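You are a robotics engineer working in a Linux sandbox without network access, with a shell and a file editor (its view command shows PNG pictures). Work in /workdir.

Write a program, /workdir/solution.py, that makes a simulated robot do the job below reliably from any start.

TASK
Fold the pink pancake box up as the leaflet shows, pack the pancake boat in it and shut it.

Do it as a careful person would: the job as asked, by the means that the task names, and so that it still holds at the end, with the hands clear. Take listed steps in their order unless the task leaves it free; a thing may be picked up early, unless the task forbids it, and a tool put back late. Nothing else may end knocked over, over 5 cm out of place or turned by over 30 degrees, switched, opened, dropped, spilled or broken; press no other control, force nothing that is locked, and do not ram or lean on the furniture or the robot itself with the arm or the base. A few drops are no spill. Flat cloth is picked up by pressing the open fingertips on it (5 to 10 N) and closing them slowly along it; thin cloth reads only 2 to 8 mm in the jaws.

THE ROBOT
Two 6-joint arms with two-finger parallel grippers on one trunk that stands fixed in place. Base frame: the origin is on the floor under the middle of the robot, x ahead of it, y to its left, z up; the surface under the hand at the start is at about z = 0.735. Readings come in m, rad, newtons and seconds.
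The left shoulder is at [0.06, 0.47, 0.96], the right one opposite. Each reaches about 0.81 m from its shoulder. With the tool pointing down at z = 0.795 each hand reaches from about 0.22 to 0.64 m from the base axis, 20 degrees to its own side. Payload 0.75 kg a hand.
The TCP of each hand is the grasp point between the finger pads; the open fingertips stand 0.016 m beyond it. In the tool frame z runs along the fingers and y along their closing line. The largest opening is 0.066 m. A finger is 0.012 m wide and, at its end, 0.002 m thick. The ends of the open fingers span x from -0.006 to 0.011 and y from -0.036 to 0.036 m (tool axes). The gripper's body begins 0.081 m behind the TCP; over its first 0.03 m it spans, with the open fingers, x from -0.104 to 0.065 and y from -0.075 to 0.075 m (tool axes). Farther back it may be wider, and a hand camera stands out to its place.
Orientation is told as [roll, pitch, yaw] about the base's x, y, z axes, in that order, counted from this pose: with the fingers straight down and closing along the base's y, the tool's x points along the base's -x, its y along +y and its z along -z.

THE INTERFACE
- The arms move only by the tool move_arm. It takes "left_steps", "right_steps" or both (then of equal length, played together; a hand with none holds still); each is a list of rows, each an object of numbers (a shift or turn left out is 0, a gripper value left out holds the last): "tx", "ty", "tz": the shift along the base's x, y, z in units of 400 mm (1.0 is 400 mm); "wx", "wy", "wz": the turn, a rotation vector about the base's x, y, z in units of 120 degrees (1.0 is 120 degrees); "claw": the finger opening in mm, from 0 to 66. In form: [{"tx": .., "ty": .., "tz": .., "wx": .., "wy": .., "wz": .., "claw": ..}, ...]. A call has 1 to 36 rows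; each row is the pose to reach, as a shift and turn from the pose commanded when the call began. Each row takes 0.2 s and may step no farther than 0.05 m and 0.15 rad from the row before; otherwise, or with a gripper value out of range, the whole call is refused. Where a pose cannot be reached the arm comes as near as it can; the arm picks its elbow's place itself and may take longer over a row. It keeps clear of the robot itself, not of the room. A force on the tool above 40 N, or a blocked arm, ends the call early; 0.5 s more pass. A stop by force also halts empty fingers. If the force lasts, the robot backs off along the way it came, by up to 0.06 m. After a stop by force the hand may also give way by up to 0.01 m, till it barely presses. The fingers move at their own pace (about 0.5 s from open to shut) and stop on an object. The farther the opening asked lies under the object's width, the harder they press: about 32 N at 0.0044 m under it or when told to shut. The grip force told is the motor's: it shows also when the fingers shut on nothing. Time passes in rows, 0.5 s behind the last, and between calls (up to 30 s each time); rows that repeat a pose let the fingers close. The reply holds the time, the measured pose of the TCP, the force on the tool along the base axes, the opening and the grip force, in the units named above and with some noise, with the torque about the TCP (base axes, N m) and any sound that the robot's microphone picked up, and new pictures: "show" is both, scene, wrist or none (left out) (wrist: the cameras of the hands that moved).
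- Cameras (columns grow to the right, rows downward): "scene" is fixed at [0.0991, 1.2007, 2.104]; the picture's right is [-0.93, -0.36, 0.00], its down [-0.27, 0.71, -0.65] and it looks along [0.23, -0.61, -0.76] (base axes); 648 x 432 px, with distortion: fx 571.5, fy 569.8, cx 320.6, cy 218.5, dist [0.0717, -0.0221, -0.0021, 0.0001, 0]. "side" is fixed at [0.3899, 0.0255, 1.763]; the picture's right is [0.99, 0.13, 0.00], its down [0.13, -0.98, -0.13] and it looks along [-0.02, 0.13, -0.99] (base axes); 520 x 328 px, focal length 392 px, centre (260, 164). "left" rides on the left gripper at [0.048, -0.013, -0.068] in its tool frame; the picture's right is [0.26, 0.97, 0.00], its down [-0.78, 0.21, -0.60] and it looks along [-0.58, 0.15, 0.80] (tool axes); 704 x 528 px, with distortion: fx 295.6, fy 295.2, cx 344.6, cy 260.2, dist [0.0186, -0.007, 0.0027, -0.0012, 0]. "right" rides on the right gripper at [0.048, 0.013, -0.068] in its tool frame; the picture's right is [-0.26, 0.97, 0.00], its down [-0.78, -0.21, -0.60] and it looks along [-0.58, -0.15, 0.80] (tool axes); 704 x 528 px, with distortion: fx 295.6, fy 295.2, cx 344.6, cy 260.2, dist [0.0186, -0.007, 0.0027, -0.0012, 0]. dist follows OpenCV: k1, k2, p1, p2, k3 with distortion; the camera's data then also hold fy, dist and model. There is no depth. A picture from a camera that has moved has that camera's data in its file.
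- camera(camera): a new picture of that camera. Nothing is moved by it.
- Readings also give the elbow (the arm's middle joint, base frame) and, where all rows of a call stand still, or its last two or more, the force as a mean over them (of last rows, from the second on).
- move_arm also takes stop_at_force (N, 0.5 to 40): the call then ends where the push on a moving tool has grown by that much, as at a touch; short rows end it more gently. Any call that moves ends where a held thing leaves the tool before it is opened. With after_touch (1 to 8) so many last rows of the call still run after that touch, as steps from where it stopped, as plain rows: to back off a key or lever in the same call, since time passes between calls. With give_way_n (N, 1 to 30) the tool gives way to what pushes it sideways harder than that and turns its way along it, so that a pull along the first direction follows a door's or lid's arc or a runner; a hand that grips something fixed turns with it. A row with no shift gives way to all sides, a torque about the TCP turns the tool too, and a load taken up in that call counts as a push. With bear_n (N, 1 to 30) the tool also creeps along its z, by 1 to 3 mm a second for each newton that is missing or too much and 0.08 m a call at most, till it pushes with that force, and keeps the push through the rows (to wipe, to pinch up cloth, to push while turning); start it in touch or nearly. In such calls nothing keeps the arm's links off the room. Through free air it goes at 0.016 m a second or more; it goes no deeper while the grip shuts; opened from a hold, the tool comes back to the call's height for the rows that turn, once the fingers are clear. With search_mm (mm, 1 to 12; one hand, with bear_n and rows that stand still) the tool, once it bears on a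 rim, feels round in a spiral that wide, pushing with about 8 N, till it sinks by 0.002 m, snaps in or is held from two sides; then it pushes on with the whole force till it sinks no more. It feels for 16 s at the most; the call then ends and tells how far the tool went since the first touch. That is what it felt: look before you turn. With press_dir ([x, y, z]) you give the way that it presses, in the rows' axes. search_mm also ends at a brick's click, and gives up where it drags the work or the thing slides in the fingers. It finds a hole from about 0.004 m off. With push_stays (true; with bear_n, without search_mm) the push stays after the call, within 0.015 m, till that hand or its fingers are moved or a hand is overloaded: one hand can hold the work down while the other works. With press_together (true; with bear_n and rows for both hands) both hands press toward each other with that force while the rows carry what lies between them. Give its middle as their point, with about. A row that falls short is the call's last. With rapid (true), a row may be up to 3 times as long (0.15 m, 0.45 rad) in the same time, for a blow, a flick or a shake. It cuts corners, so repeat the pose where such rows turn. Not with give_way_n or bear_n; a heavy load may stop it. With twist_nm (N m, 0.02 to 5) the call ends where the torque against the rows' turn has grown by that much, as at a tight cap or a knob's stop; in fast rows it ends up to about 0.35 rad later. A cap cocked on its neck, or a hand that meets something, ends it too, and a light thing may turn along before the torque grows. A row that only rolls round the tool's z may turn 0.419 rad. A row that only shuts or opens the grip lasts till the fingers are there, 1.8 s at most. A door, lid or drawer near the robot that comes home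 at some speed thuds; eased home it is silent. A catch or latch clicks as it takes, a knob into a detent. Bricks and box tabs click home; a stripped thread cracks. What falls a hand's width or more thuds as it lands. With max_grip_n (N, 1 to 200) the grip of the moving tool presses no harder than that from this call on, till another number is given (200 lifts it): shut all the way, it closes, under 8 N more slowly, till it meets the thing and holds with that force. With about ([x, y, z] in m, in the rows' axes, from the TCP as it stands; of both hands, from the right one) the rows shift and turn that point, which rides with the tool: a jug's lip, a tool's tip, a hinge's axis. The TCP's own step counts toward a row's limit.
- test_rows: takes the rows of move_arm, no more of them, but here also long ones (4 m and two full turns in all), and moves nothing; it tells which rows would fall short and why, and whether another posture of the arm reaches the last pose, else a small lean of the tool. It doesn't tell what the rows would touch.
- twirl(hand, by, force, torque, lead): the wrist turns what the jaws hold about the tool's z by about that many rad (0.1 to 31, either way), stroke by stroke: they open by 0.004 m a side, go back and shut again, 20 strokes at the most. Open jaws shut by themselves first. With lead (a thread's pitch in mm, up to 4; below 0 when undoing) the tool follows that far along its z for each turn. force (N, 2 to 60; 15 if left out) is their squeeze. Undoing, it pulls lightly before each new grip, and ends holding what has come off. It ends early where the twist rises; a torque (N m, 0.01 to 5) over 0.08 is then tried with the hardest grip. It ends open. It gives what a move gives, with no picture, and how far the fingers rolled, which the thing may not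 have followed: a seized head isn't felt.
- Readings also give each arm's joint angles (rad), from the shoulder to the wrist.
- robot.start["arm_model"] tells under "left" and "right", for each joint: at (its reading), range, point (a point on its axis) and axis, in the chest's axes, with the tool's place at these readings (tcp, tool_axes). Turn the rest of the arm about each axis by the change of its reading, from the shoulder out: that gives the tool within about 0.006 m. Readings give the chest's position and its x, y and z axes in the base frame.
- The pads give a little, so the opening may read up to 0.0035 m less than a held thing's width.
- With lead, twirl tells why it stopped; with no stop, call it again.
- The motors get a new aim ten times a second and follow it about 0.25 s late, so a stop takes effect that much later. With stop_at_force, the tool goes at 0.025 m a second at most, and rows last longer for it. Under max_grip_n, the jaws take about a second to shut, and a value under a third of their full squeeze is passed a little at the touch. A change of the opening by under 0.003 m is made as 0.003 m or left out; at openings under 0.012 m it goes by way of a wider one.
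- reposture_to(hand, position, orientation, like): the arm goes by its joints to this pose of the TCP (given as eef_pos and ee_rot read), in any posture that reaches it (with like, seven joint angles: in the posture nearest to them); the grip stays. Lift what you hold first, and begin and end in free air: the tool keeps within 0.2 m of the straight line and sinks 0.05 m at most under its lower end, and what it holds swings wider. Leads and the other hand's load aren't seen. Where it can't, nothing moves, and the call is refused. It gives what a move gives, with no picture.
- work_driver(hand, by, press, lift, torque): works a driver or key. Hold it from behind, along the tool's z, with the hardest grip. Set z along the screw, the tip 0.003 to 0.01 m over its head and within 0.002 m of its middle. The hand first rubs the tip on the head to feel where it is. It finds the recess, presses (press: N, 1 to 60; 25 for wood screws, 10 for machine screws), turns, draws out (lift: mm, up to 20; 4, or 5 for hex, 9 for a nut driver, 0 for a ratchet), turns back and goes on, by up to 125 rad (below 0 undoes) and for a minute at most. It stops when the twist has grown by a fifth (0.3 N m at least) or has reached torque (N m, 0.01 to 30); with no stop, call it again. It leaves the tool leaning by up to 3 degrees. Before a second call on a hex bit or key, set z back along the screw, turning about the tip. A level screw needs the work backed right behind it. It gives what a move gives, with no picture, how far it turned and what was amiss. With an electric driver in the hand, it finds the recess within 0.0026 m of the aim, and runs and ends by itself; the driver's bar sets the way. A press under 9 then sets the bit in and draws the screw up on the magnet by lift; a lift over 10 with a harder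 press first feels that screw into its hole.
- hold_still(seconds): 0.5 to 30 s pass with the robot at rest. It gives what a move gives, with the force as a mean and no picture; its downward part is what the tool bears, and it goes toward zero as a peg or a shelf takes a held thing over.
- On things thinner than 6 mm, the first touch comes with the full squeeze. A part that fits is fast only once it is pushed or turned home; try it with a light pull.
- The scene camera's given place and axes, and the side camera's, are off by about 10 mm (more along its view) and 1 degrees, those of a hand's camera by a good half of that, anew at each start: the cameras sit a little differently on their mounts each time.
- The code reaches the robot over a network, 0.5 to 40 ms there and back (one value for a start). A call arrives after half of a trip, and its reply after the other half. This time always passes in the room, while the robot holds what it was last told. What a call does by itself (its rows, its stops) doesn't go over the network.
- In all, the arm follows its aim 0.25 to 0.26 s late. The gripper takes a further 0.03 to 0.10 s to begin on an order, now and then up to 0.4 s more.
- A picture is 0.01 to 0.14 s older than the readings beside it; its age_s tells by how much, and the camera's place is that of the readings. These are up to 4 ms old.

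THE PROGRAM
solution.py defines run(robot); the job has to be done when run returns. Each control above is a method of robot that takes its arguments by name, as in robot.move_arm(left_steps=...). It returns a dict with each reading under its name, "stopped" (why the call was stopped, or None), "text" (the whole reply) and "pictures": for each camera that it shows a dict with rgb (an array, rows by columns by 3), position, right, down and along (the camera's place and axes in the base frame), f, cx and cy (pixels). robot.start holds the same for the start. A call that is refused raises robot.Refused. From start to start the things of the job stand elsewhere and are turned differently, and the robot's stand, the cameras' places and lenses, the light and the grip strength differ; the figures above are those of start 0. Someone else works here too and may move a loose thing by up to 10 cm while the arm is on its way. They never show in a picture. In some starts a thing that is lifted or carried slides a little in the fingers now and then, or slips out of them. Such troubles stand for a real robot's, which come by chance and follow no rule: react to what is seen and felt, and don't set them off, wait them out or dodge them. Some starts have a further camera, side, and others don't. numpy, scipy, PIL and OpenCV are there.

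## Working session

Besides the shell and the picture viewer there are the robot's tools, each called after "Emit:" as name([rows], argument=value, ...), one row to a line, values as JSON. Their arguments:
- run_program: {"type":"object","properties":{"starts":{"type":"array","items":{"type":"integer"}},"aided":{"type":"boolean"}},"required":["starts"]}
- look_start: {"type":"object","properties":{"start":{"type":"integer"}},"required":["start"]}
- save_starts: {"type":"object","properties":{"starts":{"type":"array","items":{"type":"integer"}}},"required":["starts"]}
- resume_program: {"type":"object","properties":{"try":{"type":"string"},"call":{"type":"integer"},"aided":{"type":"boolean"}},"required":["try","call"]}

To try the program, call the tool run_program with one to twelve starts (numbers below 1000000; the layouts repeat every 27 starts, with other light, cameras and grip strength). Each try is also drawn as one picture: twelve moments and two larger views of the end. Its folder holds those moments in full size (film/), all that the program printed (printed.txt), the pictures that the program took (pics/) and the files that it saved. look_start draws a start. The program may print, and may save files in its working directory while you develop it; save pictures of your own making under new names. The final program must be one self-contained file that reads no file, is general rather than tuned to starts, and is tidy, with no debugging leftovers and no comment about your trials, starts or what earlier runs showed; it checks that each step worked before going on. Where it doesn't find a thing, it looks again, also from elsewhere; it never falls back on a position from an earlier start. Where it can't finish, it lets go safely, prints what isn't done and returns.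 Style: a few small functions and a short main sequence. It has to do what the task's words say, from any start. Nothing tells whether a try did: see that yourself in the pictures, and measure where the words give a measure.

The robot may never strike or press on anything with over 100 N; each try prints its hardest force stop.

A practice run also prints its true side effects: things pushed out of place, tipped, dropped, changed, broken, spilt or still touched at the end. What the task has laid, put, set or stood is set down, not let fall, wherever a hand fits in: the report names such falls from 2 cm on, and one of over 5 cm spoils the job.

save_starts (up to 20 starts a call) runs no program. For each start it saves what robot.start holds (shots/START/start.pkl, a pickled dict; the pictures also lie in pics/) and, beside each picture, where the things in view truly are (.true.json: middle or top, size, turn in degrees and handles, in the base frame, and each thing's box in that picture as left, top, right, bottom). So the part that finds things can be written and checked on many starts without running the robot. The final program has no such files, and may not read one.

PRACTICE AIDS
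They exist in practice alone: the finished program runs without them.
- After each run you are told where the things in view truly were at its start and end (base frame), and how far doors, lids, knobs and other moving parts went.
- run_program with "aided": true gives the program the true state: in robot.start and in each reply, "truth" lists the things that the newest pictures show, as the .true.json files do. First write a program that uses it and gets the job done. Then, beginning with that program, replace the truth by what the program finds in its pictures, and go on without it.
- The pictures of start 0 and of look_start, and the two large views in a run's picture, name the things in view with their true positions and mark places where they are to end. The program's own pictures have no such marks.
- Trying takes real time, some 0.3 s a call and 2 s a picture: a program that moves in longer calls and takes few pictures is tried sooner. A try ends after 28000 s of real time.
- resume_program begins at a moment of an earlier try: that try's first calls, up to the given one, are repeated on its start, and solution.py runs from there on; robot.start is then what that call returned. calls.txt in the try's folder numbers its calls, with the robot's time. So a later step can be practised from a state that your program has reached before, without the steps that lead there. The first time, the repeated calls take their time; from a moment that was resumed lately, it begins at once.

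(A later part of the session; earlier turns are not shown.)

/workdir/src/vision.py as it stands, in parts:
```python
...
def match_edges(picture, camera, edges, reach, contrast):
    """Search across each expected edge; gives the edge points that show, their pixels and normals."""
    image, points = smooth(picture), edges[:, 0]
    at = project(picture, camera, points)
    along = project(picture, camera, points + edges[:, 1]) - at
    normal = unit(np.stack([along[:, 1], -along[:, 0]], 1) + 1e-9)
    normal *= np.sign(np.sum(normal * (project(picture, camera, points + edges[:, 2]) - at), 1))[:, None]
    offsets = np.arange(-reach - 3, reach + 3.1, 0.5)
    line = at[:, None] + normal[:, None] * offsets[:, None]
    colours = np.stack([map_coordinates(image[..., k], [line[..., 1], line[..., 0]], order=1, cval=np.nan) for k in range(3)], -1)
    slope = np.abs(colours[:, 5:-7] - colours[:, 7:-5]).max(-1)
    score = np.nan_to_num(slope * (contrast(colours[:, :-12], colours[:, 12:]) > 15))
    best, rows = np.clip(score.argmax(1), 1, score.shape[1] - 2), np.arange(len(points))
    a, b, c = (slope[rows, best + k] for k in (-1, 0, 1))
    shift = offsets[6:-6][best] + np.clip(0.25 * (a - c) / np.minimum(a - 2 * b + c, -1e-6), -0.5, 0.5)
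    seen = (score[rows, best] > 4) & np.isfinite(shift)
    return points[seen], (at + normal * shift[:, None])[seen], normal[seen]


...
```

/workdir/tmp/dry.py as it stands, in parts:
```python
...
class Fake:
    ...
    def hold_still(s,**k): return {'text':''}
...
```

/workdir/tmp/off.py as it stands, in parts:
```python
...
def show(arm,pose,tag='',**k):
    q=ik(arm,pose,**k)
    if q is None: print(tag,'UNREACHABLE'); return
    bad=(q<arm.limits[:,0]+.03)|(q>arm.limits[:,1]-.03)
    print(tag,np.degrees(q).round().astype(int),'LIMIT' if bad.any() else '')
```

View /workdir/tmp/a.png

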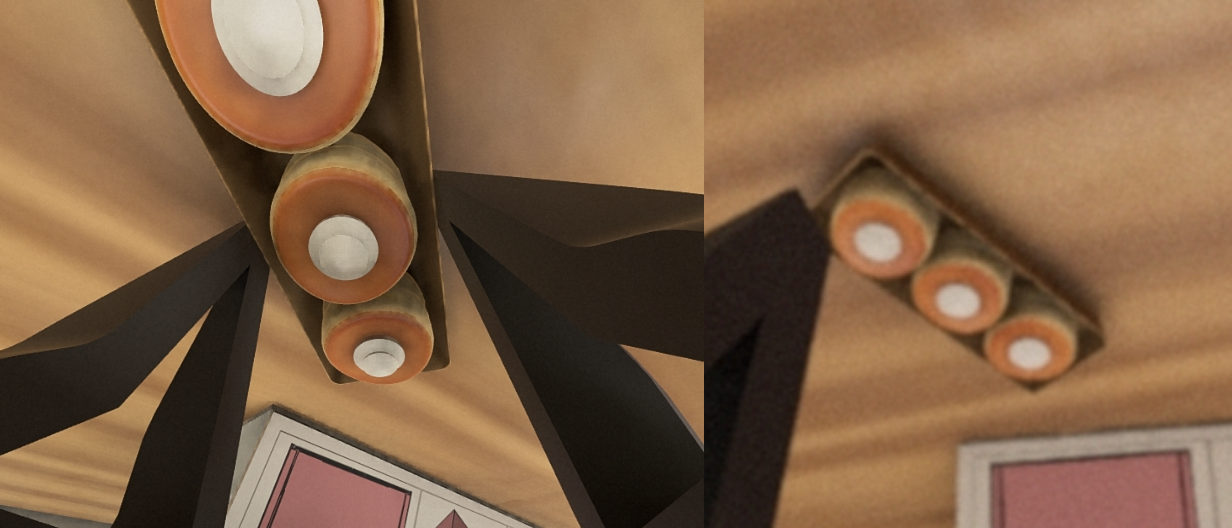

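```bash
mkdir -p /workdir/prog && cd /workdir/prog && cat > a_core.py <<'E'
"""Fold the pink pancake box, pack the pancake boat in it and shut it.

Places on the box are in mm and degrees, from the middle of its floor: u toward the lid, v to the left, z up from the table.
"""
import cv2
import numpy as np
from scipy.ndimage import map_coordinates
from scipy.optimize import least_squares
from scipy.spatial.transform import Rotation

MM = 1e-3
UP = np.array([0.0, 0.0, 1.0])
TABLE = 0.735


class Mishap(Exception):
    """A step went wrong and may be tried again."""


class Unfinished(Exception):
    """The job cannot be finished."""


# ---------------------------------------------------------------- geometry

inv, norm = np.linalg.inv, np.linalg.norm


def unit(v):
    return v / norm(v, axis=-1, keepdims=True)


def heading(angle):
    return np.array([np.cos(np.radians(angle)), np.sin(np.radians(angle)), 0])


def rotation(vec):
    return cv2.Rodrigues(np.asarray(vec, float))[0]


def frame(R=np.eye(3), p=(0, 0, 0)):
    T = np.eye(4)
    T[:3, :3], T[:3, 3] = R, p
    return T


def twist(x):
    return frame(rotation(x[:3]), x[3:6])


def hinge(axis, point, angle):
    R = rotation(np.multiply(axis, angle))
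    return frame(R, point - R @ point)


def about(axis, point, angle):
    return hinge(axis, np.array(point) * MM, np.radians(angle))


def shift(u=0, v=0, z=0):
    return frame(p=np.array([u, v, z]) * MM)


def flat(u, v, yaw=0):
    return shift(u, v) @ about(UP, (0, 0, 0), yaw)


def yaw_of(pose):
    return np.degrees(np.arctan2(-pose[0, 1], pose[1, 1]))


def apply(T, points):
    return np.asarray(points) @ T[:3, :3].T + T[:3, 3]


def gap(A, B):
    """Shift and turn that lead from pose A to pose B."""
    return B[:3, 3] - A[:3, 3], Rotation.from_matrix(B[:3, :3] @ A[:3, :3].T).as_rotvec()


def near(A, B, distance, angle):
    move, turn = gap(A, B)
    return norm(move) < distance * MM and norm(turn) < np.radians(angle)


def blend(A, B, k):
    move, turn = gap(A, B)
    return frame(rotation(turn * k) @ A[:3, :3], A[:3, 3] + move * k)


def raised(pose, height):
    return shift(z=height) @ pose


def lifted(pose, height):
    return raised(pose, max(0, height - pose[2, 3] / MM))


# ---------------------------------------------------------------- arms

DOWN = np.diag([-1.0, 1.0, -1.0])
TIP = np.array([3.4, 0.0, 16.0]) * MM                       # between the fingertips, in the tool's frame
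JOINTS = [0, 1, 3, 4, 5, 6]
SLACK = np.array([1, 1.2, 1.5, 4, 3, 6]) * MM               # per joint, rad: changes too small to chase,
DROOP = np.array([0, -14.7, -8.7, 0, 0, 0]) * MM            # sag under the arm's weight,
DEAD_BAND = np.array([3.1, 11.8, 8.2, 2.2, 3, 2.8]) * MM    # and lag from friction
STIFFNESS = np.array([70, 240, 230, 30, 100, 10])           # N m / rad


def hand(u, v, z, spin=0, lean=0, toward=0):
    """Fingertip pose: the wrist leans toward the heading `toward`."""
    R = rotation(np.radians(lean) * heading(toward + 90)) @ rotation(np.radians(spin) * UP) @ DOWN
    return frame(R, np.array([u, v, z]) * MM)


def mirrored(arm, u, v, z, spin=0, lean=0, toward=0):
    """A pose given for the left hand, or its mirror image for the right one."""
    return hand(u, arm.side * v, z, arm.side * spin, lean, arm.side * toward)


def finger(pose, side, claw):
    """Hand pose that puts the inner edge of one fingertip (side +1 or -1 along the tool's y) at `pose`."""
    return pose @ shift(v=-side * claw / 2)


def at(pose, push=(0, 0, 0), claw=None):
    """A waypoint: the pose, the force to push with there, and the opening (as before if left out)."""
    return pose if isinstance(pose, tuple) else (pose, np.array(push, float), claw)


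class Arm:
    """One arm, with a model of its soft joints. Poses are those of the point between the fingertips."""

    def __init__(self, name, start):
        model, chest, picture = start["arm_model"][name], np.array(start["chest position"]), start["pictures"][name]
        self.name, self.side = name, 1 if name == "left" else -1
        self.axes = unit(np.array(model["axis"])[JOINTS])
        self.points = np.array(model["point"])[JOINTS] + chest
        self.limits = np.array(model["range"])[JOINTS]
        self.q0 = np.array(model["at"])[JOINTS]
        R = Rotation.from_matrix(np.transpose(model["tool_axes"])).as_matrix()
        self.tip0 = frame(R, model["tcp"] + chest + R @ TIP)
        self.base, self.zero = frame(p=-TABLE * UP), np.zeros(6)
        self.read(start)
        R = Rotation.from_matrix(np.transpose([picture["right"], picture["down"], picture["along"]])).as_matrix()
        self.mount = inv(self.chain(self.q)[0]) @ frame(R, picture["position"])
        self.balance = white_balance(picture["rgb"])
        self.aim, self.goal, self.claw = self.q, self.pose(), 66
        self.way, self.trim, self.push = np.zeros(6), np.zeros(6), np.zeros(3)

    def chain(self, q):
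        """Fingertip pose and Jacobian at these joint angles."""
        T, axes, points = np.eye(4), [], []
        for axis, point, angle in zip(self.axes, self.points, q - self.q0):
            axes.append(T[:3, :3] @ axis)
            points.append(apply(T, point))
            T = T @ hinge(axis, point, angle)
        T = T @ self.tip0
        return T, np.hstack([np.cross(axes, T[:3, 3] - points), axes]).T

    def solve(self, goal, q):
        for _ in range(40):
            T, J = self.chain(q)
            miss = np.concatenate(gap(T, goal))
            if np.abs(miss).max() < 1e-5:
                return q
            step = np.linalg.solve(J.T @ J + 1e-6 * np.eye(6), J.T @ miss)
            q = q + step / max(1, np.abs(step).max() / 0.3)
        return None

    def read(self, reply):
        R = Rotation.from_euler("xyz", reply[self.name + "_ee_rot"]).as_matrix() @ DOWN
        q = np.array(reply[self.name + "_joint angles"])[JOINTS]
        exact = self.solve(frame(R, reply[self.name + "_eef_pos"] + R @ TIP), q)
        self.q = q if exact is None else exact
        self.width = reply[self.name + "_width"] / MM

    def pose(self):
        return self.base @ self.chain(self.q + self.zero)[0]

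    def reaches(self, pose):
        return norm(apply(inv(self.base) @ pose, [0, 0, -0.216]) - self.points[1]) < 0.593

    def joints(self, goal, start):
        q = self.solve(inv(self.base) @ goal, start + self.zero)
        if q is None or np.any(np.abs(q - self.zero - self.limits.mean(1)) > np.ptp(self.limits, axis=1) / 2 - 0.03):
            raise Mishap(f"the {self.name} hand cannot reach {goal[:3, 3].round(3)}")
        return q - self.zero

    def lag(self, q):
        """How far the aim must lead the joints to hold them at q with the wanted push."""
        T, J = self.chain(q)
        lever = J[2] + np.cross(J[3:].T, -0.16 * T[:3, 2])[:, 2]
        load = np.array([1, lever[1] / -0.4, lever[2] / -0.265, 1, 1, 1])
        return load * (DROOP + DEAD_BAND * self.way) + J[:3].T @ self.push / STIFFNESS

    def trace(self, waypoints, speed):
        """Rows through waypoints, at most `speed` mm apart and easing into the last."""
        path = [(self.goal, self.push, self.claw)]
        for left, point in enumerate(waypoints, 1 - len(waypoints)):
            (A, a, c), (B, b, d) = path[-1], at(point)
            d = c if d is None else d
            move, turn = map(norm, gap(A, B))
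            count = np.ceil(max(move / MM / speed, turn / min(0.1, 0.012 * speed), norm(b - a) / 4, abs(d - c) / 20, 1e-6))
            steps = np.arange(1, count + 1)
            if left == 0 and move / count > 6 * MM:
                steps = np.r_[steps[:-1], count - 0.4, count - 0.12, count]
            path += [(blend(A, B, k), a + (b - a) * k, c + (d - c) * k) for k in steps / count]
        return path[1:]

    def lead(self, path):
        """Joint aims and openings that follow a path of (pose, push, claw)."""
        chain = [self.joints(self.goal, self.q) if self.push.any() else self.q]
        for pose, _, _ in path:
            chain.append(self.joints(pose, chain[-1]))
        q, aims = chain[0], []
        for last, wanted, (self.goal, self.push, self.claw) in zip(chain, chain[1:], path):
            moving = np.abs(wanted - q) > SLACK
            self.way = np.where(moving, np.sign(wanted - q), self.way)
            self.trim = self.trim * np.exp(-np.abs(wanted - last) / 0.1)
            q = np.where(moving, wanted, q)
            aims.append((wanted + self.lag(wanted) + self.trim, self.claw))
        return aims

    def learn(self, before):
        """Trim the aims by how far the joints really trail them."""
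        surprise = self.aim - self.q - self.lag(self.q) - self.trim
        telling = ((self.q - before) * self.way > MM) | (surprise * self.way > 0)
        self.trim = np.clip(self.trim + 0.8 * surprise * telling, -0.015, 0.015)

    def rows(self, aims):
        tcp = frame(p=-TIP)
        first, rows = self.chain(self.aim)[0] @ tcp, []
        for aim, claw in aims:
            move, turn = gap(first, self.chain(aim)[0] @ tcp)
            values = np.r_[move / 0.4, turn / np.radians(120), np.clip(claw, 0, 66)]
            rows.append(dict(zip(("tx", "ty", "tz", "wx", "wy", "wz", "claw"), values.tolist())))
        return rows


class Rig:
    """Both arms, and what is known of the box: its pose and the angles of the creases that have been worked."""

    def __init__(self, robot):
        self.robot, self.clicks = robot, 0
        self.arms = self.left, self.right = Arm("left", robot.start), Arm("right", robot.start)
        self.box, self.angles = np.eye(4), {}

    def other(self, arm):
        return self.right if arm is self.left else self.left

    def sync(self, arm):
        """Order the arm to where it is, so that later shifts count from a known aim."""
        q = arm.q + DROOP
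        tcp = arm.chain(q)[0] @ frame(p=-TIP)
        arm.read(self.robot.reposture_to(hand=arm.name, position=tcp[:3, 3].tolist(), like=np.insert(q, 2, 0).tolist(),
                                         orientation=Rotation.from_matrix(tcp[:3, :3] @ DOWN).as_euler("xyz").tolist()))
        arm.aim, arm.goal, arm.way, arm.push = q, arm.pose(), np.zeros(6), np.zeros(3)

    def play(self, aims, **options):
        """Send joint aims, 36 rows a call."""
        count = max(map(len, aims.values()))
        for k in range(0, count, 36):
            part = {arm: [a[min(i, len(a) - 1)] for i in range(k, min(k + 36, count))] for arm, a in aims.items()}
            reply = self.robot.move_arm(**{arm.name + "_steps": arm.rows(a) for arm, a in part.items()}, **options)
            self.clicks += reply["text"].count("click")
            for arm in self.arms:
                arm.read(reply)
            for arm, a in part.items():
                arm.aim = a[-1][0]
            if reply["stopped"] or any("out of reach" in key for key in reply):
                for arm in part:
                    arm.claw = arm.width
                    self.sync(arm)
                raise Mishap(reply["stopped"] or "a pose was out of reach")

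    def move(self, paths, speed=25, free=True):
        """Lead hands through waypoints; `free` tells that they end touching nothing."""
        before = {arm: arm.q for arm in paths}
        self.play({arm: arm.lead(arm.trace(waypoints, speed)) for arm, waypoints in paths.items()})
        for arm in paths:
            if free and not arm.push.any():
                arm.learn(before[arm])

    def settle(self, arm):
        """Creep until the fingertips are where they should be."""
        for _ in range(3):
            if not near(arm.pose(), arm.goal, 1.2, 10):
                self.move({arm: [arm.goal]})

    def grip(self, arm, claw, **options):
        arm.claw = claw
        self.play({arm: [(arm.aim, claw)] * 3}, **options)

    def wait(self, seconds):
        reply = self.robot.hold_still(seconds=seconds)
        self.clicks += reply["text"].count("click")
        for arm in self.arms:
            arm.read(reply)

    def look(self, arm):
        return View(self.robot.camera(camera=arm.name)["pictures"][arm.name], arm)

E
cat > b_see.py <<'E'

# ---------------------------------------------------------------- the box's shape

CARD = 3.0


def symmetric(points):
    return points + [(u, -v) for u, v in points[::-1]]


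def panel_table():
    """The blank's panels: the one each hangs on, a point of its crease, the heading it reaches to, and its outline."""
    table = {"floor": (None, (0, 0), 0, symmetric([(-59, 98.2), (59, 98.2)])),
             "front": ("floor", (-59, 0), 180, symmetric([(-107, 4), (-116.8, 10.5), (-116.8, 95), (-59, 95)])),
             "back": ("floor", (59, 0), 0, symmetric([(59, 95), (117.1, 95)])),
             "lid": ("back", (117.1, 0), 0, symmetric([(117.1, 86.9), (231.8, 86.9)])),
             "tuck": ("lid", (231.8, 0), 0, symmetric([(231.8, 82.5), (260, 82.5), (272, 79.4), (280.4, 71), (283.5, 59.5)]))}
    ear = [(61.5, 95), (61.5, 145), (65, 149.5), (99, 149.5), (113, 124), (115, 95)]
    wing = [(120, 86.9), (121, 96), (128, 107), (142, 119), (168, 135.5), (207.5, 135.5), (225, 86.9)]
    for side, s in (("left ", 1), ("right ", -1)):
        for name, parent, outline in (("front ear", "front", [(-u, v) for u, v in ear]), ("back ear", "back", ear), ("wing", "lid", wing),
                                      ("wall", "floor", [(-60, 98.2), (-60, 156.3), (60, 156.3), (60, 98.2)]),
                                      ("rim", side + "wall", [(-58, 156.3), (-58, 163.1), (58, 163.1), (58, 156.3)]),
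                                      ("lining", side + "rim", [(-56, 163.1), (-53, 219.5), (53, 219.5), (56, 163.1)])):
            table[side + name] = (parent, (0, s * outline[0][1]), s * 90, [(u, s * v) for u, v in outline])
    return table


def dense(outline):
    """An outline as points about 12 mm apart, in m."""
    corners = np.array([(u, v, 0) for u, v in outline])
    return np.concatenate([np.linspace(a, b, 1 + int(norm(b - a) / 12), endpoint=False) for a, b in zip(corners, np.roll(corners, -1, 0))]) * MM


PANELS = {name: (parent, np.cross(heading(out), UP), (*point, CARD / 2), dense(outline)) for name, (parent, point, out, outline) in panel_table().items()}
CUT = [[(-116.8, 10.5), (-116.8, 95)], [(-115, 95), (-113, 124), (-99, 149.5), (-65, 149.5)],
       [(-56, 163), (-53, 218.5), (-43, 218.5)], [(-19, 218.5), (19, 218.5)], [(43, 218.5), (53, 218.5), (56, 163)],
       [(65, 149.5), (99, 149.5), (113, 124), (114.5, 104)], [(128, 107), (142, 119), (168, 135.5), (207.5, 135.5), (225, 87)],
       [(233, 82.5), (260, 82.5), (272, 79.4), (280.4, 71), (283.5, 59.5), (283.5, 0)],
       [(20, 89), (42, 89)], [(-42, 89), (-20, 89)], [(42, 93.5), (20, 93.5)], [(-20, 93.5), (-42, 93.5)]]


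def panel_poses(box, angles):
    poses = {None: box}
    for name, (parent, axis, point, _) in PANELS.items():
        poses[name] = poses[parent] @ about(axis, point, angles[name]) if name in angles else poses[parent]
    return {name: poses[name] for name in PANELS}


def blank_edges():
    """Points on the flat blank's cut edges, each with the way along the edge and the way out of the card."""
    rows = []
    for line in CUT:
        for a, b in zip(np.array(line[:-1]), np.array(line[1:])):
            n, t = max(1, int(norm(b - a) / 6)), unit(b - a)
            for k in range(n):
                u, v = a + (b - a) * (k + 0.5) / n
                rows += [[[u, s * v, CARD], [t[0], s * t[1], 0], [-t[1], s * t[0], 0]] for s in (1, -1)]
    return np.array(rows) * MM


def finger_edges(width):
    """The same for the fingers as their camera sees them, about the point between the tips."""
    rows, w = [], width / 2 - 0.2
    for s in (1, -1):
        for k in np.linspace(4, 35, 10):
            rows.append([[4.9 + 0.202 * k, s * (w + 2.3 + 0.433 * k), -k], [0.202, s * 0.433, -1], [1, s, 0]])
            rows.append([[-4.9 - 0.359 * k, s * (w + 0.099 * k), -k], [-0.359, s * 0.099, -1], [-1, -s, 0]])
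        rows += [[[x, s * w, 0], [1, 0, 0], [0, -s, 1]] for x in np.linspace(-3, 3, 6)]
    return np.array(rows) * MM


# ---------------------------------------------------------------- seeing

WOOD = np.array([1.33, 1.0, 0.63])


def white_balance(rgb):
    """Gains that give the table top its usual colour."""
    pixels = cv2.blur(rgb, (5, 5)).reshape(-1, 3) + 1.0
    pixels = pixels[pixels[:, 0] > np.percentile(pixels[:, 0], 45)]
    ratios = pixels / pixels[:, 1:2]
    return (WOOD / np.median(ratios[ratios[:, 2] < np.percentile(ratios[:, 2], 35)], 0)).astype(np.float32)


def ramp(x, low, high):
    return np.clip((x - low) / (high - low), 0, 1)


class View:
    """A hand camera's picture without lens distortion and colour cast. Dark grey may hide the box, so it tells nothing."""

    def __init__(self, picture, arm):
        self.K = np.array([[picture["f"], 0, picture["cx"]], [0, picture.get("fy", picture["f"]), picture["cy"]], [0, 0, 1]])
        straight = cv2.undistort(picture["rgb"], self.K, np.array(picture.get("dist", np.zeros(5)), float))
        self.rgb = cv2.GaussianBlur(straight.astype(np.float32), (0, 0), 0.8) * arm.balance + 1
        self.camera, self.q, self.width = arm.pose() @ arm.mount, arm.q, arm.width
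        r, g, b = cv2.split(self.rgb)
        coloured = ramp(r / g, 1.12, 1.2) * ramp(r, 55, 75)
        self.known = np.maximum(coloured, ramp(g, 115, 140))
        self.pink = coloured * ramp(b / g, 0.72, 0.92)

    def pixels(self, points):
        """Where points of the camera's frame show."""
        return (points @ self.K.T)[..., :2] / np.maximum(points[..., 2:], MM)

    def silhouette(self, poses):
        mask, seen_from = np.zeros(self.pink.shape, np.uint8), inv(self.camera)
        for name, pose in poses.items():
            T = seen_from @ pose
            points = apply(T, PANELS[name][3] + (T[:3, 2] @ T[:3, 3] < 0) * CARD * MM * UP)
            points = points[points[:, 2] > 25 * MM]
            if len(points) > 2:
                cv2.fillPoly(mask, [np.int32(self.pixels(points) * 16)], 1, shift=4)
        return mask

    def misfit(self, poses, size):
        """Card that is expected but not seen (+) or seen but not expected (-), in squares of `size` pixels."""
        wrong = self.known * self.silhouette(poses) - self.pink
        return cv2.GaussianBlur(cv2.resize(wrong, None, fx=1 / size, fy=1 / size, interpolation=cv2.INTER_AREA), (3, 3), 0).ravel()


def align(views, model, spread, sizes=(16, 16, 16, 16, 8, 8, 4, 4)):
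    """The unknowns (mm and degrees, each within about `spread` of zero) with which the model's panels best cover what is pink."""
    def misfit(x):
        poses = model(x)
        return np.concatenate([view.misfit(poses, size) for view in views])
    x, prior = np.zeros(len(spread)), np.diag(np.power(spread, -2.0))
    for size in sizes:
        J = np.stack([(misfit(x + d) - misfit(x - d)) * 2 / size for d in np.eye(len(x)) * size / 4], 1)
        x -= np.linalg.solve(J.T @ J * size / 3 + prior, J.T @ misfit(x) * size / 3 + prior @ x)
    return x


def agreement(views, box, angles):
    """The share of the box's silhouette that is pink."""
    poses = panel_poses(box, angles)
    masks = [view.silhouette(poses) for view in views]
    return sum(np.sum(m * v.pink) for m, v in zip(masks, views)) / (1000 + sum(np.sum(m * v.known) for m, v in zip(masks, views)))


def search_box(views, angles):
    """The place on the table at which most of the box looks pink."""
    points = np.concatenate([apply(pose, 0.7 * PANELS[name][3][::4] + 0.3 * PANELS[name][3].mean(0)) for name, pose in panel_poses(np.eye(4), angles).items()])
    places = [flat(x, y, yaw) for x in range(200, 540, 20) for y in range(-240, 440, 20) for yaw in range(-90, 91, 10)]
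    score = np.zeros(len(places))
    for view in views:
        votes, seen_from = 2 * view.pink - view.known, inv(view.camera)
        for k, place in enumerate(places):
            column, row = view.pixels(apply(seen_from @ place, points)).T
            score[k] += map_coordinates(votes, [row, column], order=0).sum()
    return places[score.argmax()]


def fit_box(views, box, angles, worked=()):
    """The box's pose and angles that agree best with the pictures; those of the creases just `worked` may be far off."""
    def unpack(x):
        return box @ flat(*x[:3]), {name: angle + change for (name, angle), change in zip(angles.items(), x[3:])}
    spread = [20, 20, 10] + [25 if name in worked else 4 for name in angles]
    return unpack(align(views, lambda x: panel_poses(*unpack(x)), spread))


def scan_angle(views, box, angles, name):
    """The angle of one crease that agrees best with the pictures, leaning to the expected one."""
    def cost(angle):
        poses = panel_poses(box, {**angles, name: angle})
        return sum(np.sum(view.misfit(poses, 8) ** 2) for view in views) + 0.1 * abs(angle - angles[name])
    return min(angles[name] + np.arange(-110, 61, 10), key=cost)


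def spot_boat(view, floor=0):
    """The boat's pose from its row of three cream blobs on orange pancakes, or None. It stands `floor` mm over the table."""
    x, y = np.meshgrid(np.arange(200, 760), np.arange(-520, 420), indexing="ij")
    plan = view.pixels(apply(inv(view.camera), np.stack([x, y, np.full(x.shape, floor + 33)], -1) * MM))
    r, g, b = cv2.split(cv2.remap(view.rgb, plan.astype(np.float32), None, cv2.INTER_LINEAR) + 1)
    orange = cv2.blur(np.float32((r > 1.45 * g) & (b < 0.75 * g)), (33, 33))
    _, _, stats, middles = cv2.connectedComponentsWithStats(np.uint8((b > 0.78 * g) & (r < 1.25 * g) & (g > 80)))
    blobs = [m[::-1] + (200, -520) for m, s in zip(middles, stats) if 130 < s[4] < 600 and orange[int(m[1]), int(m[0])] > 0.35]
    for a in blobs:
        for c in blobs:
            middle = (a + c) / 2
            if a[1] < c[1] and 78 < norm(c - a) < 102 and any(norm(blob - middle) < 5 for blob in blobs):
                return flat(*middle, np.degrees(np.arctan2(*(c - a)[::-1])))
    return None


def match_edges(view, camera, edges, reach, contrast):
    """Search across each expected edge; gives the edge points that show, their pixels and normals."""
    points = edges[:, 0]
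    spot, ahead, outside = (view.pixels(apply(inv(camera), p)) for p in (points, points + edges[:, 1], points + edges[:, 2]))
    normal = unit((ahead - spot)[:, ::-1] * (1, -1) + 1e-9)
    normal *= np.sign(np.sum(normal * (outside - spot), 1))[:, None]
    offsets = np.arange(-reach - 3, reach + 3.1, 0.5)
    line = spot[:, None] + normal[:, None] * offsets[:, None]
    colours = np.stack([map_coordinates(view.rgb[..., k], [line[..., 1], line[..., 0]], order=1, cval=np.nan) for k in range(3)], -1)
    slope = np.abs(colours[:, 5:-7] - colours[:, 7:-5]).max(-1)
    score = np.nan_to_num(slope * (contrast(colours[:, :-12], colours[:, 12:]) > 15))
    best, rows = np.clip(score.argmax(1), 1, score.shape[1] - 2), np.arange(len(points))
    a, b, c = (slope[rows, best + k] for k in (-1, 0, 1))
    offset = offsets[6:-6][best] + np.clip(0.25 * (a - c) / np.minimum(a - 2 * b + c, -1e-6), -0.5, 0.5)
    seen = (score[rows, best] > 4) & np.isfinite(offset)
    return points[seen], (spot + normal * offset[:, None])[seen], normal[seen]


def card_step(inside, outside):
    r, g, b = np.moveaxis(inside, -1, 0)
    return (b - outside[..., 2]) * (b > 0.8 * g) * (r > 1.1 * g) * (r > 72) * (outside[..., 0] > 62)


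def finger_step(inside, outside):
    return (outside[..., 0] - inside[..., 0]) * (inside.max(-1) < 122)


def edge_misfit(view, camera, match):
    points, pixels, normals = match
    return np.sum((view.pixels(apply(inv(camera), points)) - pixels) * normals, 1)


class Calibration:
    """Finds an arm's place, joint zeros and camera seat from pictures of the flat blank and the fingers."""
    SPREAD = np.r_[[0.03] * 2, 0.1, [0.03] * 3, [0.002, 0.01, 0.01, 0.03, 0.03, 0.04], [0.008] * 3, [0.005] * 3]

    def __init__(self, arm, box):
        self.arm, self.box, self.base, self.mount = arm, box, inv(box) @ arm.base, arm.mount
        self.x, self.views = np.r_[np.zeros(6), arm.zero, np.zeros(6)], []

    def unpack(self, x):
        return twist(x[:6]) @ self.base, x[6:12], self.mount @ twist(x[12:])

    def cost(self, x, scale):
        base, zero, mount = self.unpack(x)
        parts = [(edge_misfit(view, base @ self.arm.chain(view.q + zero)[0] @ mount, card), edge_misfit(view, mount, fingers)) for view, card, fingers in self.views]
        r = np.concatenate(sum(parts, ())) / scale
        return np.r_[np.sign(r) * np.sqrt(np.log1p(r * r)) * 0.5, x / self.SPREAD]

    def add(self, view):
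        """Take in a picture; gives how many edge points of it agree with the others."""
        def blank(x):
            return view.camera @ twist(np.r_[np.radians(x[:3]), x[3:] * MM]) @ inv(view.camera) @ self.box
        camera = inv(blank(align([view], lambda x: panel_poses(blank(x), {}), [4, 4, 4, 20, 20, 20], (32,) * 4 + (16, 16, 8, 8, 4)))) @ view.camera
        arm, edges = self.arm, blank_edges()
        self.views.append(None)
        for reach, scale in ((20, 20), (10, 4), (5, 1), (3, 0.5)):
            self.views[-1] = view, match_edges(view, camera, edges, min(reach, 6), card_step), match_edges(view, arm.mount, finger_edges(view.width), reach, finger_step)
            self.x = least_squares(self.cost, self.x, x_scale=self.SPREAD, max_nfev=12, args=(scale,)).x
            base, arm.zero, arm.mount = self.unpack(self.x)
            arm.base = self.box @ base
            camera = inv(self.box) @ arm.pose() @ arm.mount
        arm.goal = arm.pose()
        return np.sum(np.abs(edge_misfit(view, camera, self.views[-1][1])) < 1)

E
cat > ../tmp/v1.py <<'E'
import sys,pickle,json,glob,time
for f in ('a_core','b_see'): exec(open(f'/workdir/prog/{f}.py').read())
def truth(s): return {x['name']:x for f in glob.glob(f'/workdir/shots/{s}/pics/*.true.json') for x in json.load(open(f))['things']}
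ims=[]
for s in range(27):
    d=pickle.load(open(f'/workdir/shots/{s}/start.pkl','rb')); T=truth(s); b=T['pink pancake box']; bo=T['pancake boat']
    arms=[Arm(n,d) for n in('left','right')]; views=[View(d['pictures'][a.name],a) for a in arms]
    t=time.time(); B=search_box(views,{}); t1=time.time(); B,_=fit_box(views,B,{}); t2=time.time()
    boat=spot_boat(views[1]); 
    pk=[np.median(v.rgb[v.pink>.9]/v.rgb[v.pink>.9][:,1:2],0)[::2].round(2) if (v.pink>.9).sum()>3000 else None for v in views]
    print(s,(B[:2,3]/MM-np.array(b['centre'][:2])/MM).round(),round(yaw_of(B)-b['yaw']-90),'agree %.2f'%agreement(views,B,{}),'t %.1f %.1f %.1f'%(t1-t,t2-t1,time.time()-t2),*pk,None if boat is None else ((boat[:2,3]/MM-np.array(bo['centre'][:2])/MM).round(),round((yaw_of(boat)-bo['yaw']+90)%180-90)))
    if s in(0,9,19): ims.append(np.hstack([np.uint8(127+127*(2*v.pink-v.known)) for v in views]))
cv2.imwrite('/workdir/tmp/a.png',cv2.resize(np.vstack(ims),None,fx=.5,fy=.5,interpolation=cv2.INTER_AREA))
E
python3 ../tmp/v1.py
```

```text
0 [-8.  4.] 0 agree 0.96 t 0.6 0.1 0.1 [1.35 0.95] [1.35 0.96] (array([-11.,   1.]), -3)
1 [19. 16.] -1 agree 0.96 t 0.6 0.1 0.1 [1.37 0.96] [1.36 0.97] (array([-15.,  11.]), -1)
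2 [-2. -8.] 2 agree 0.98 t 0.7 0.1 0.0 [1.37 0.96] [1.34 0.97] (array([16., -3.]), 2)
3 [ 1. -1.] -1 agree 0.98 t 0.6 0.1 0.0 [1.32 0.96] [1.33 0.97] (array([-12.,  -8.]), 0)
4 [8. 1.] 0 agree 0.96 t 0.6 0.1 0.0 [1.37 0.95] [1.38 0.93] (array([-4., 11.]), 5)
5 [10. -7.] 3 agree 0.97 t 0.6 0.1 0.0 [1.31 0.94] [1.32 0.95] (array([ 3., -4.]), -1)
6 [24. 11.] -1 agree 0.93 t 0.7 0.1 0.0 [1.36 0.94] [1.34 0.96] (array([  5., -23.]), 1)
7 [ 2. 17.] -2 agree 0.97 t 0.6 0.1 0.0 [1.39 0.94] [1.34 0.96] None
8 [ 8. 27.] 2 agree 0.95 t 0.6 0.1 0.0 [1.33 0.95] [1.31 0.97] None
9 [-8.  5.] 4 agree 0.96 t 0.6 0.1 0.0 [1.34 0.94] [1.31 0.97] (array([ 3., -9.]), -1)
10 [-2.  3.] 1 agree 0.96 t 0.6 0.1 0.0 [1.35 0.93] [1.33 0.96] (array([-2., -1.]), -4)
11 [ -1. -42.] -1 agree 0.90 t 0.6 0.1 0.0 [1.32 0.95] [1.33 0.96] (array([-13.,   2.]), -2)
12 [3. 3.] -1 agree 0.95 t 0.6 0.1 0.0 [1.36 0.96] [1.35 0.96] (array([18.,  0.]), 5)
13 [-5.  1.] 0 agree 0.98 t 0.6 0.1 0.0 [1.34 0.93] [1.36 0.93] (array([-1., -0.]), 1)
14 [7. 2.] -3 agree 0.92 t 0.6 0.1 0.0 [1.36 0.94] [1.35 0.96] (array([-3., -3.]), 4)
15 [-5.  5.] 0 agree 0.97 t 0.6 0.1 0.0 [1.35 0.94] [1.38 0.93] None
16 [ 6. -1.] -2 agree 0.94 t 0.6 0.1 0.0 [1.32 0.94] [1.29 0.95] (array([-18.,  -1.]), 2)
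17 [ 21. -28.] 2 agree 0.98 t 0.6 0.1 0.0 [1.33 0.95] None None
18 [-1. -1.] -1 agree 0.98 t 0.6 0.1 0.0 [1.38 0.96] None None
19 [-10.   2.] -2 agree 0.97 t 0.7 0.1 0.1 [1.35 0.96] [1.35 0.97] (array([-15.,  12.]), 4)
20 [-5. -4.] -3 agree 0.95 t 0.6 0.1 0.0 [1.4  0.94] [1.38 0.95] (array([-11.,   9.]), -1)
21 [-12. -19.] -4 agree 0.97 t 0.6 0.1 0.0 [1.34 0.94] None None
22 [-2. -1.] 1 agree 0.96 t 0.6 0.1 0.0 [1.37 0.94] [1.35 0.95] (array([-14.,   0.]), 2)
23 [10.  4.] -1 agree 0.95 t 0.7 0.1 0.1 [1.39 0.94] [1.36 0.96] (array([ -8., -16.]), -1)
24 [ 5. -8.] 5 agree 0.94 t 0.6 0.1 0.0 [1.37 0.95] [1.36 0.96] None
25 [ 7. -6.] 1 agree 0.98 t 0.6 0.1 0.1 [1.39 0.95] [1.36 0.97] (array([ 7., -4.]), 0)
26 [ 14. -10.] 2 agree 0.96 t 0.6 0.1 0.0 [1.38 0.96] [1.35 0.97] (array([ 13., -12.]), 2)
```

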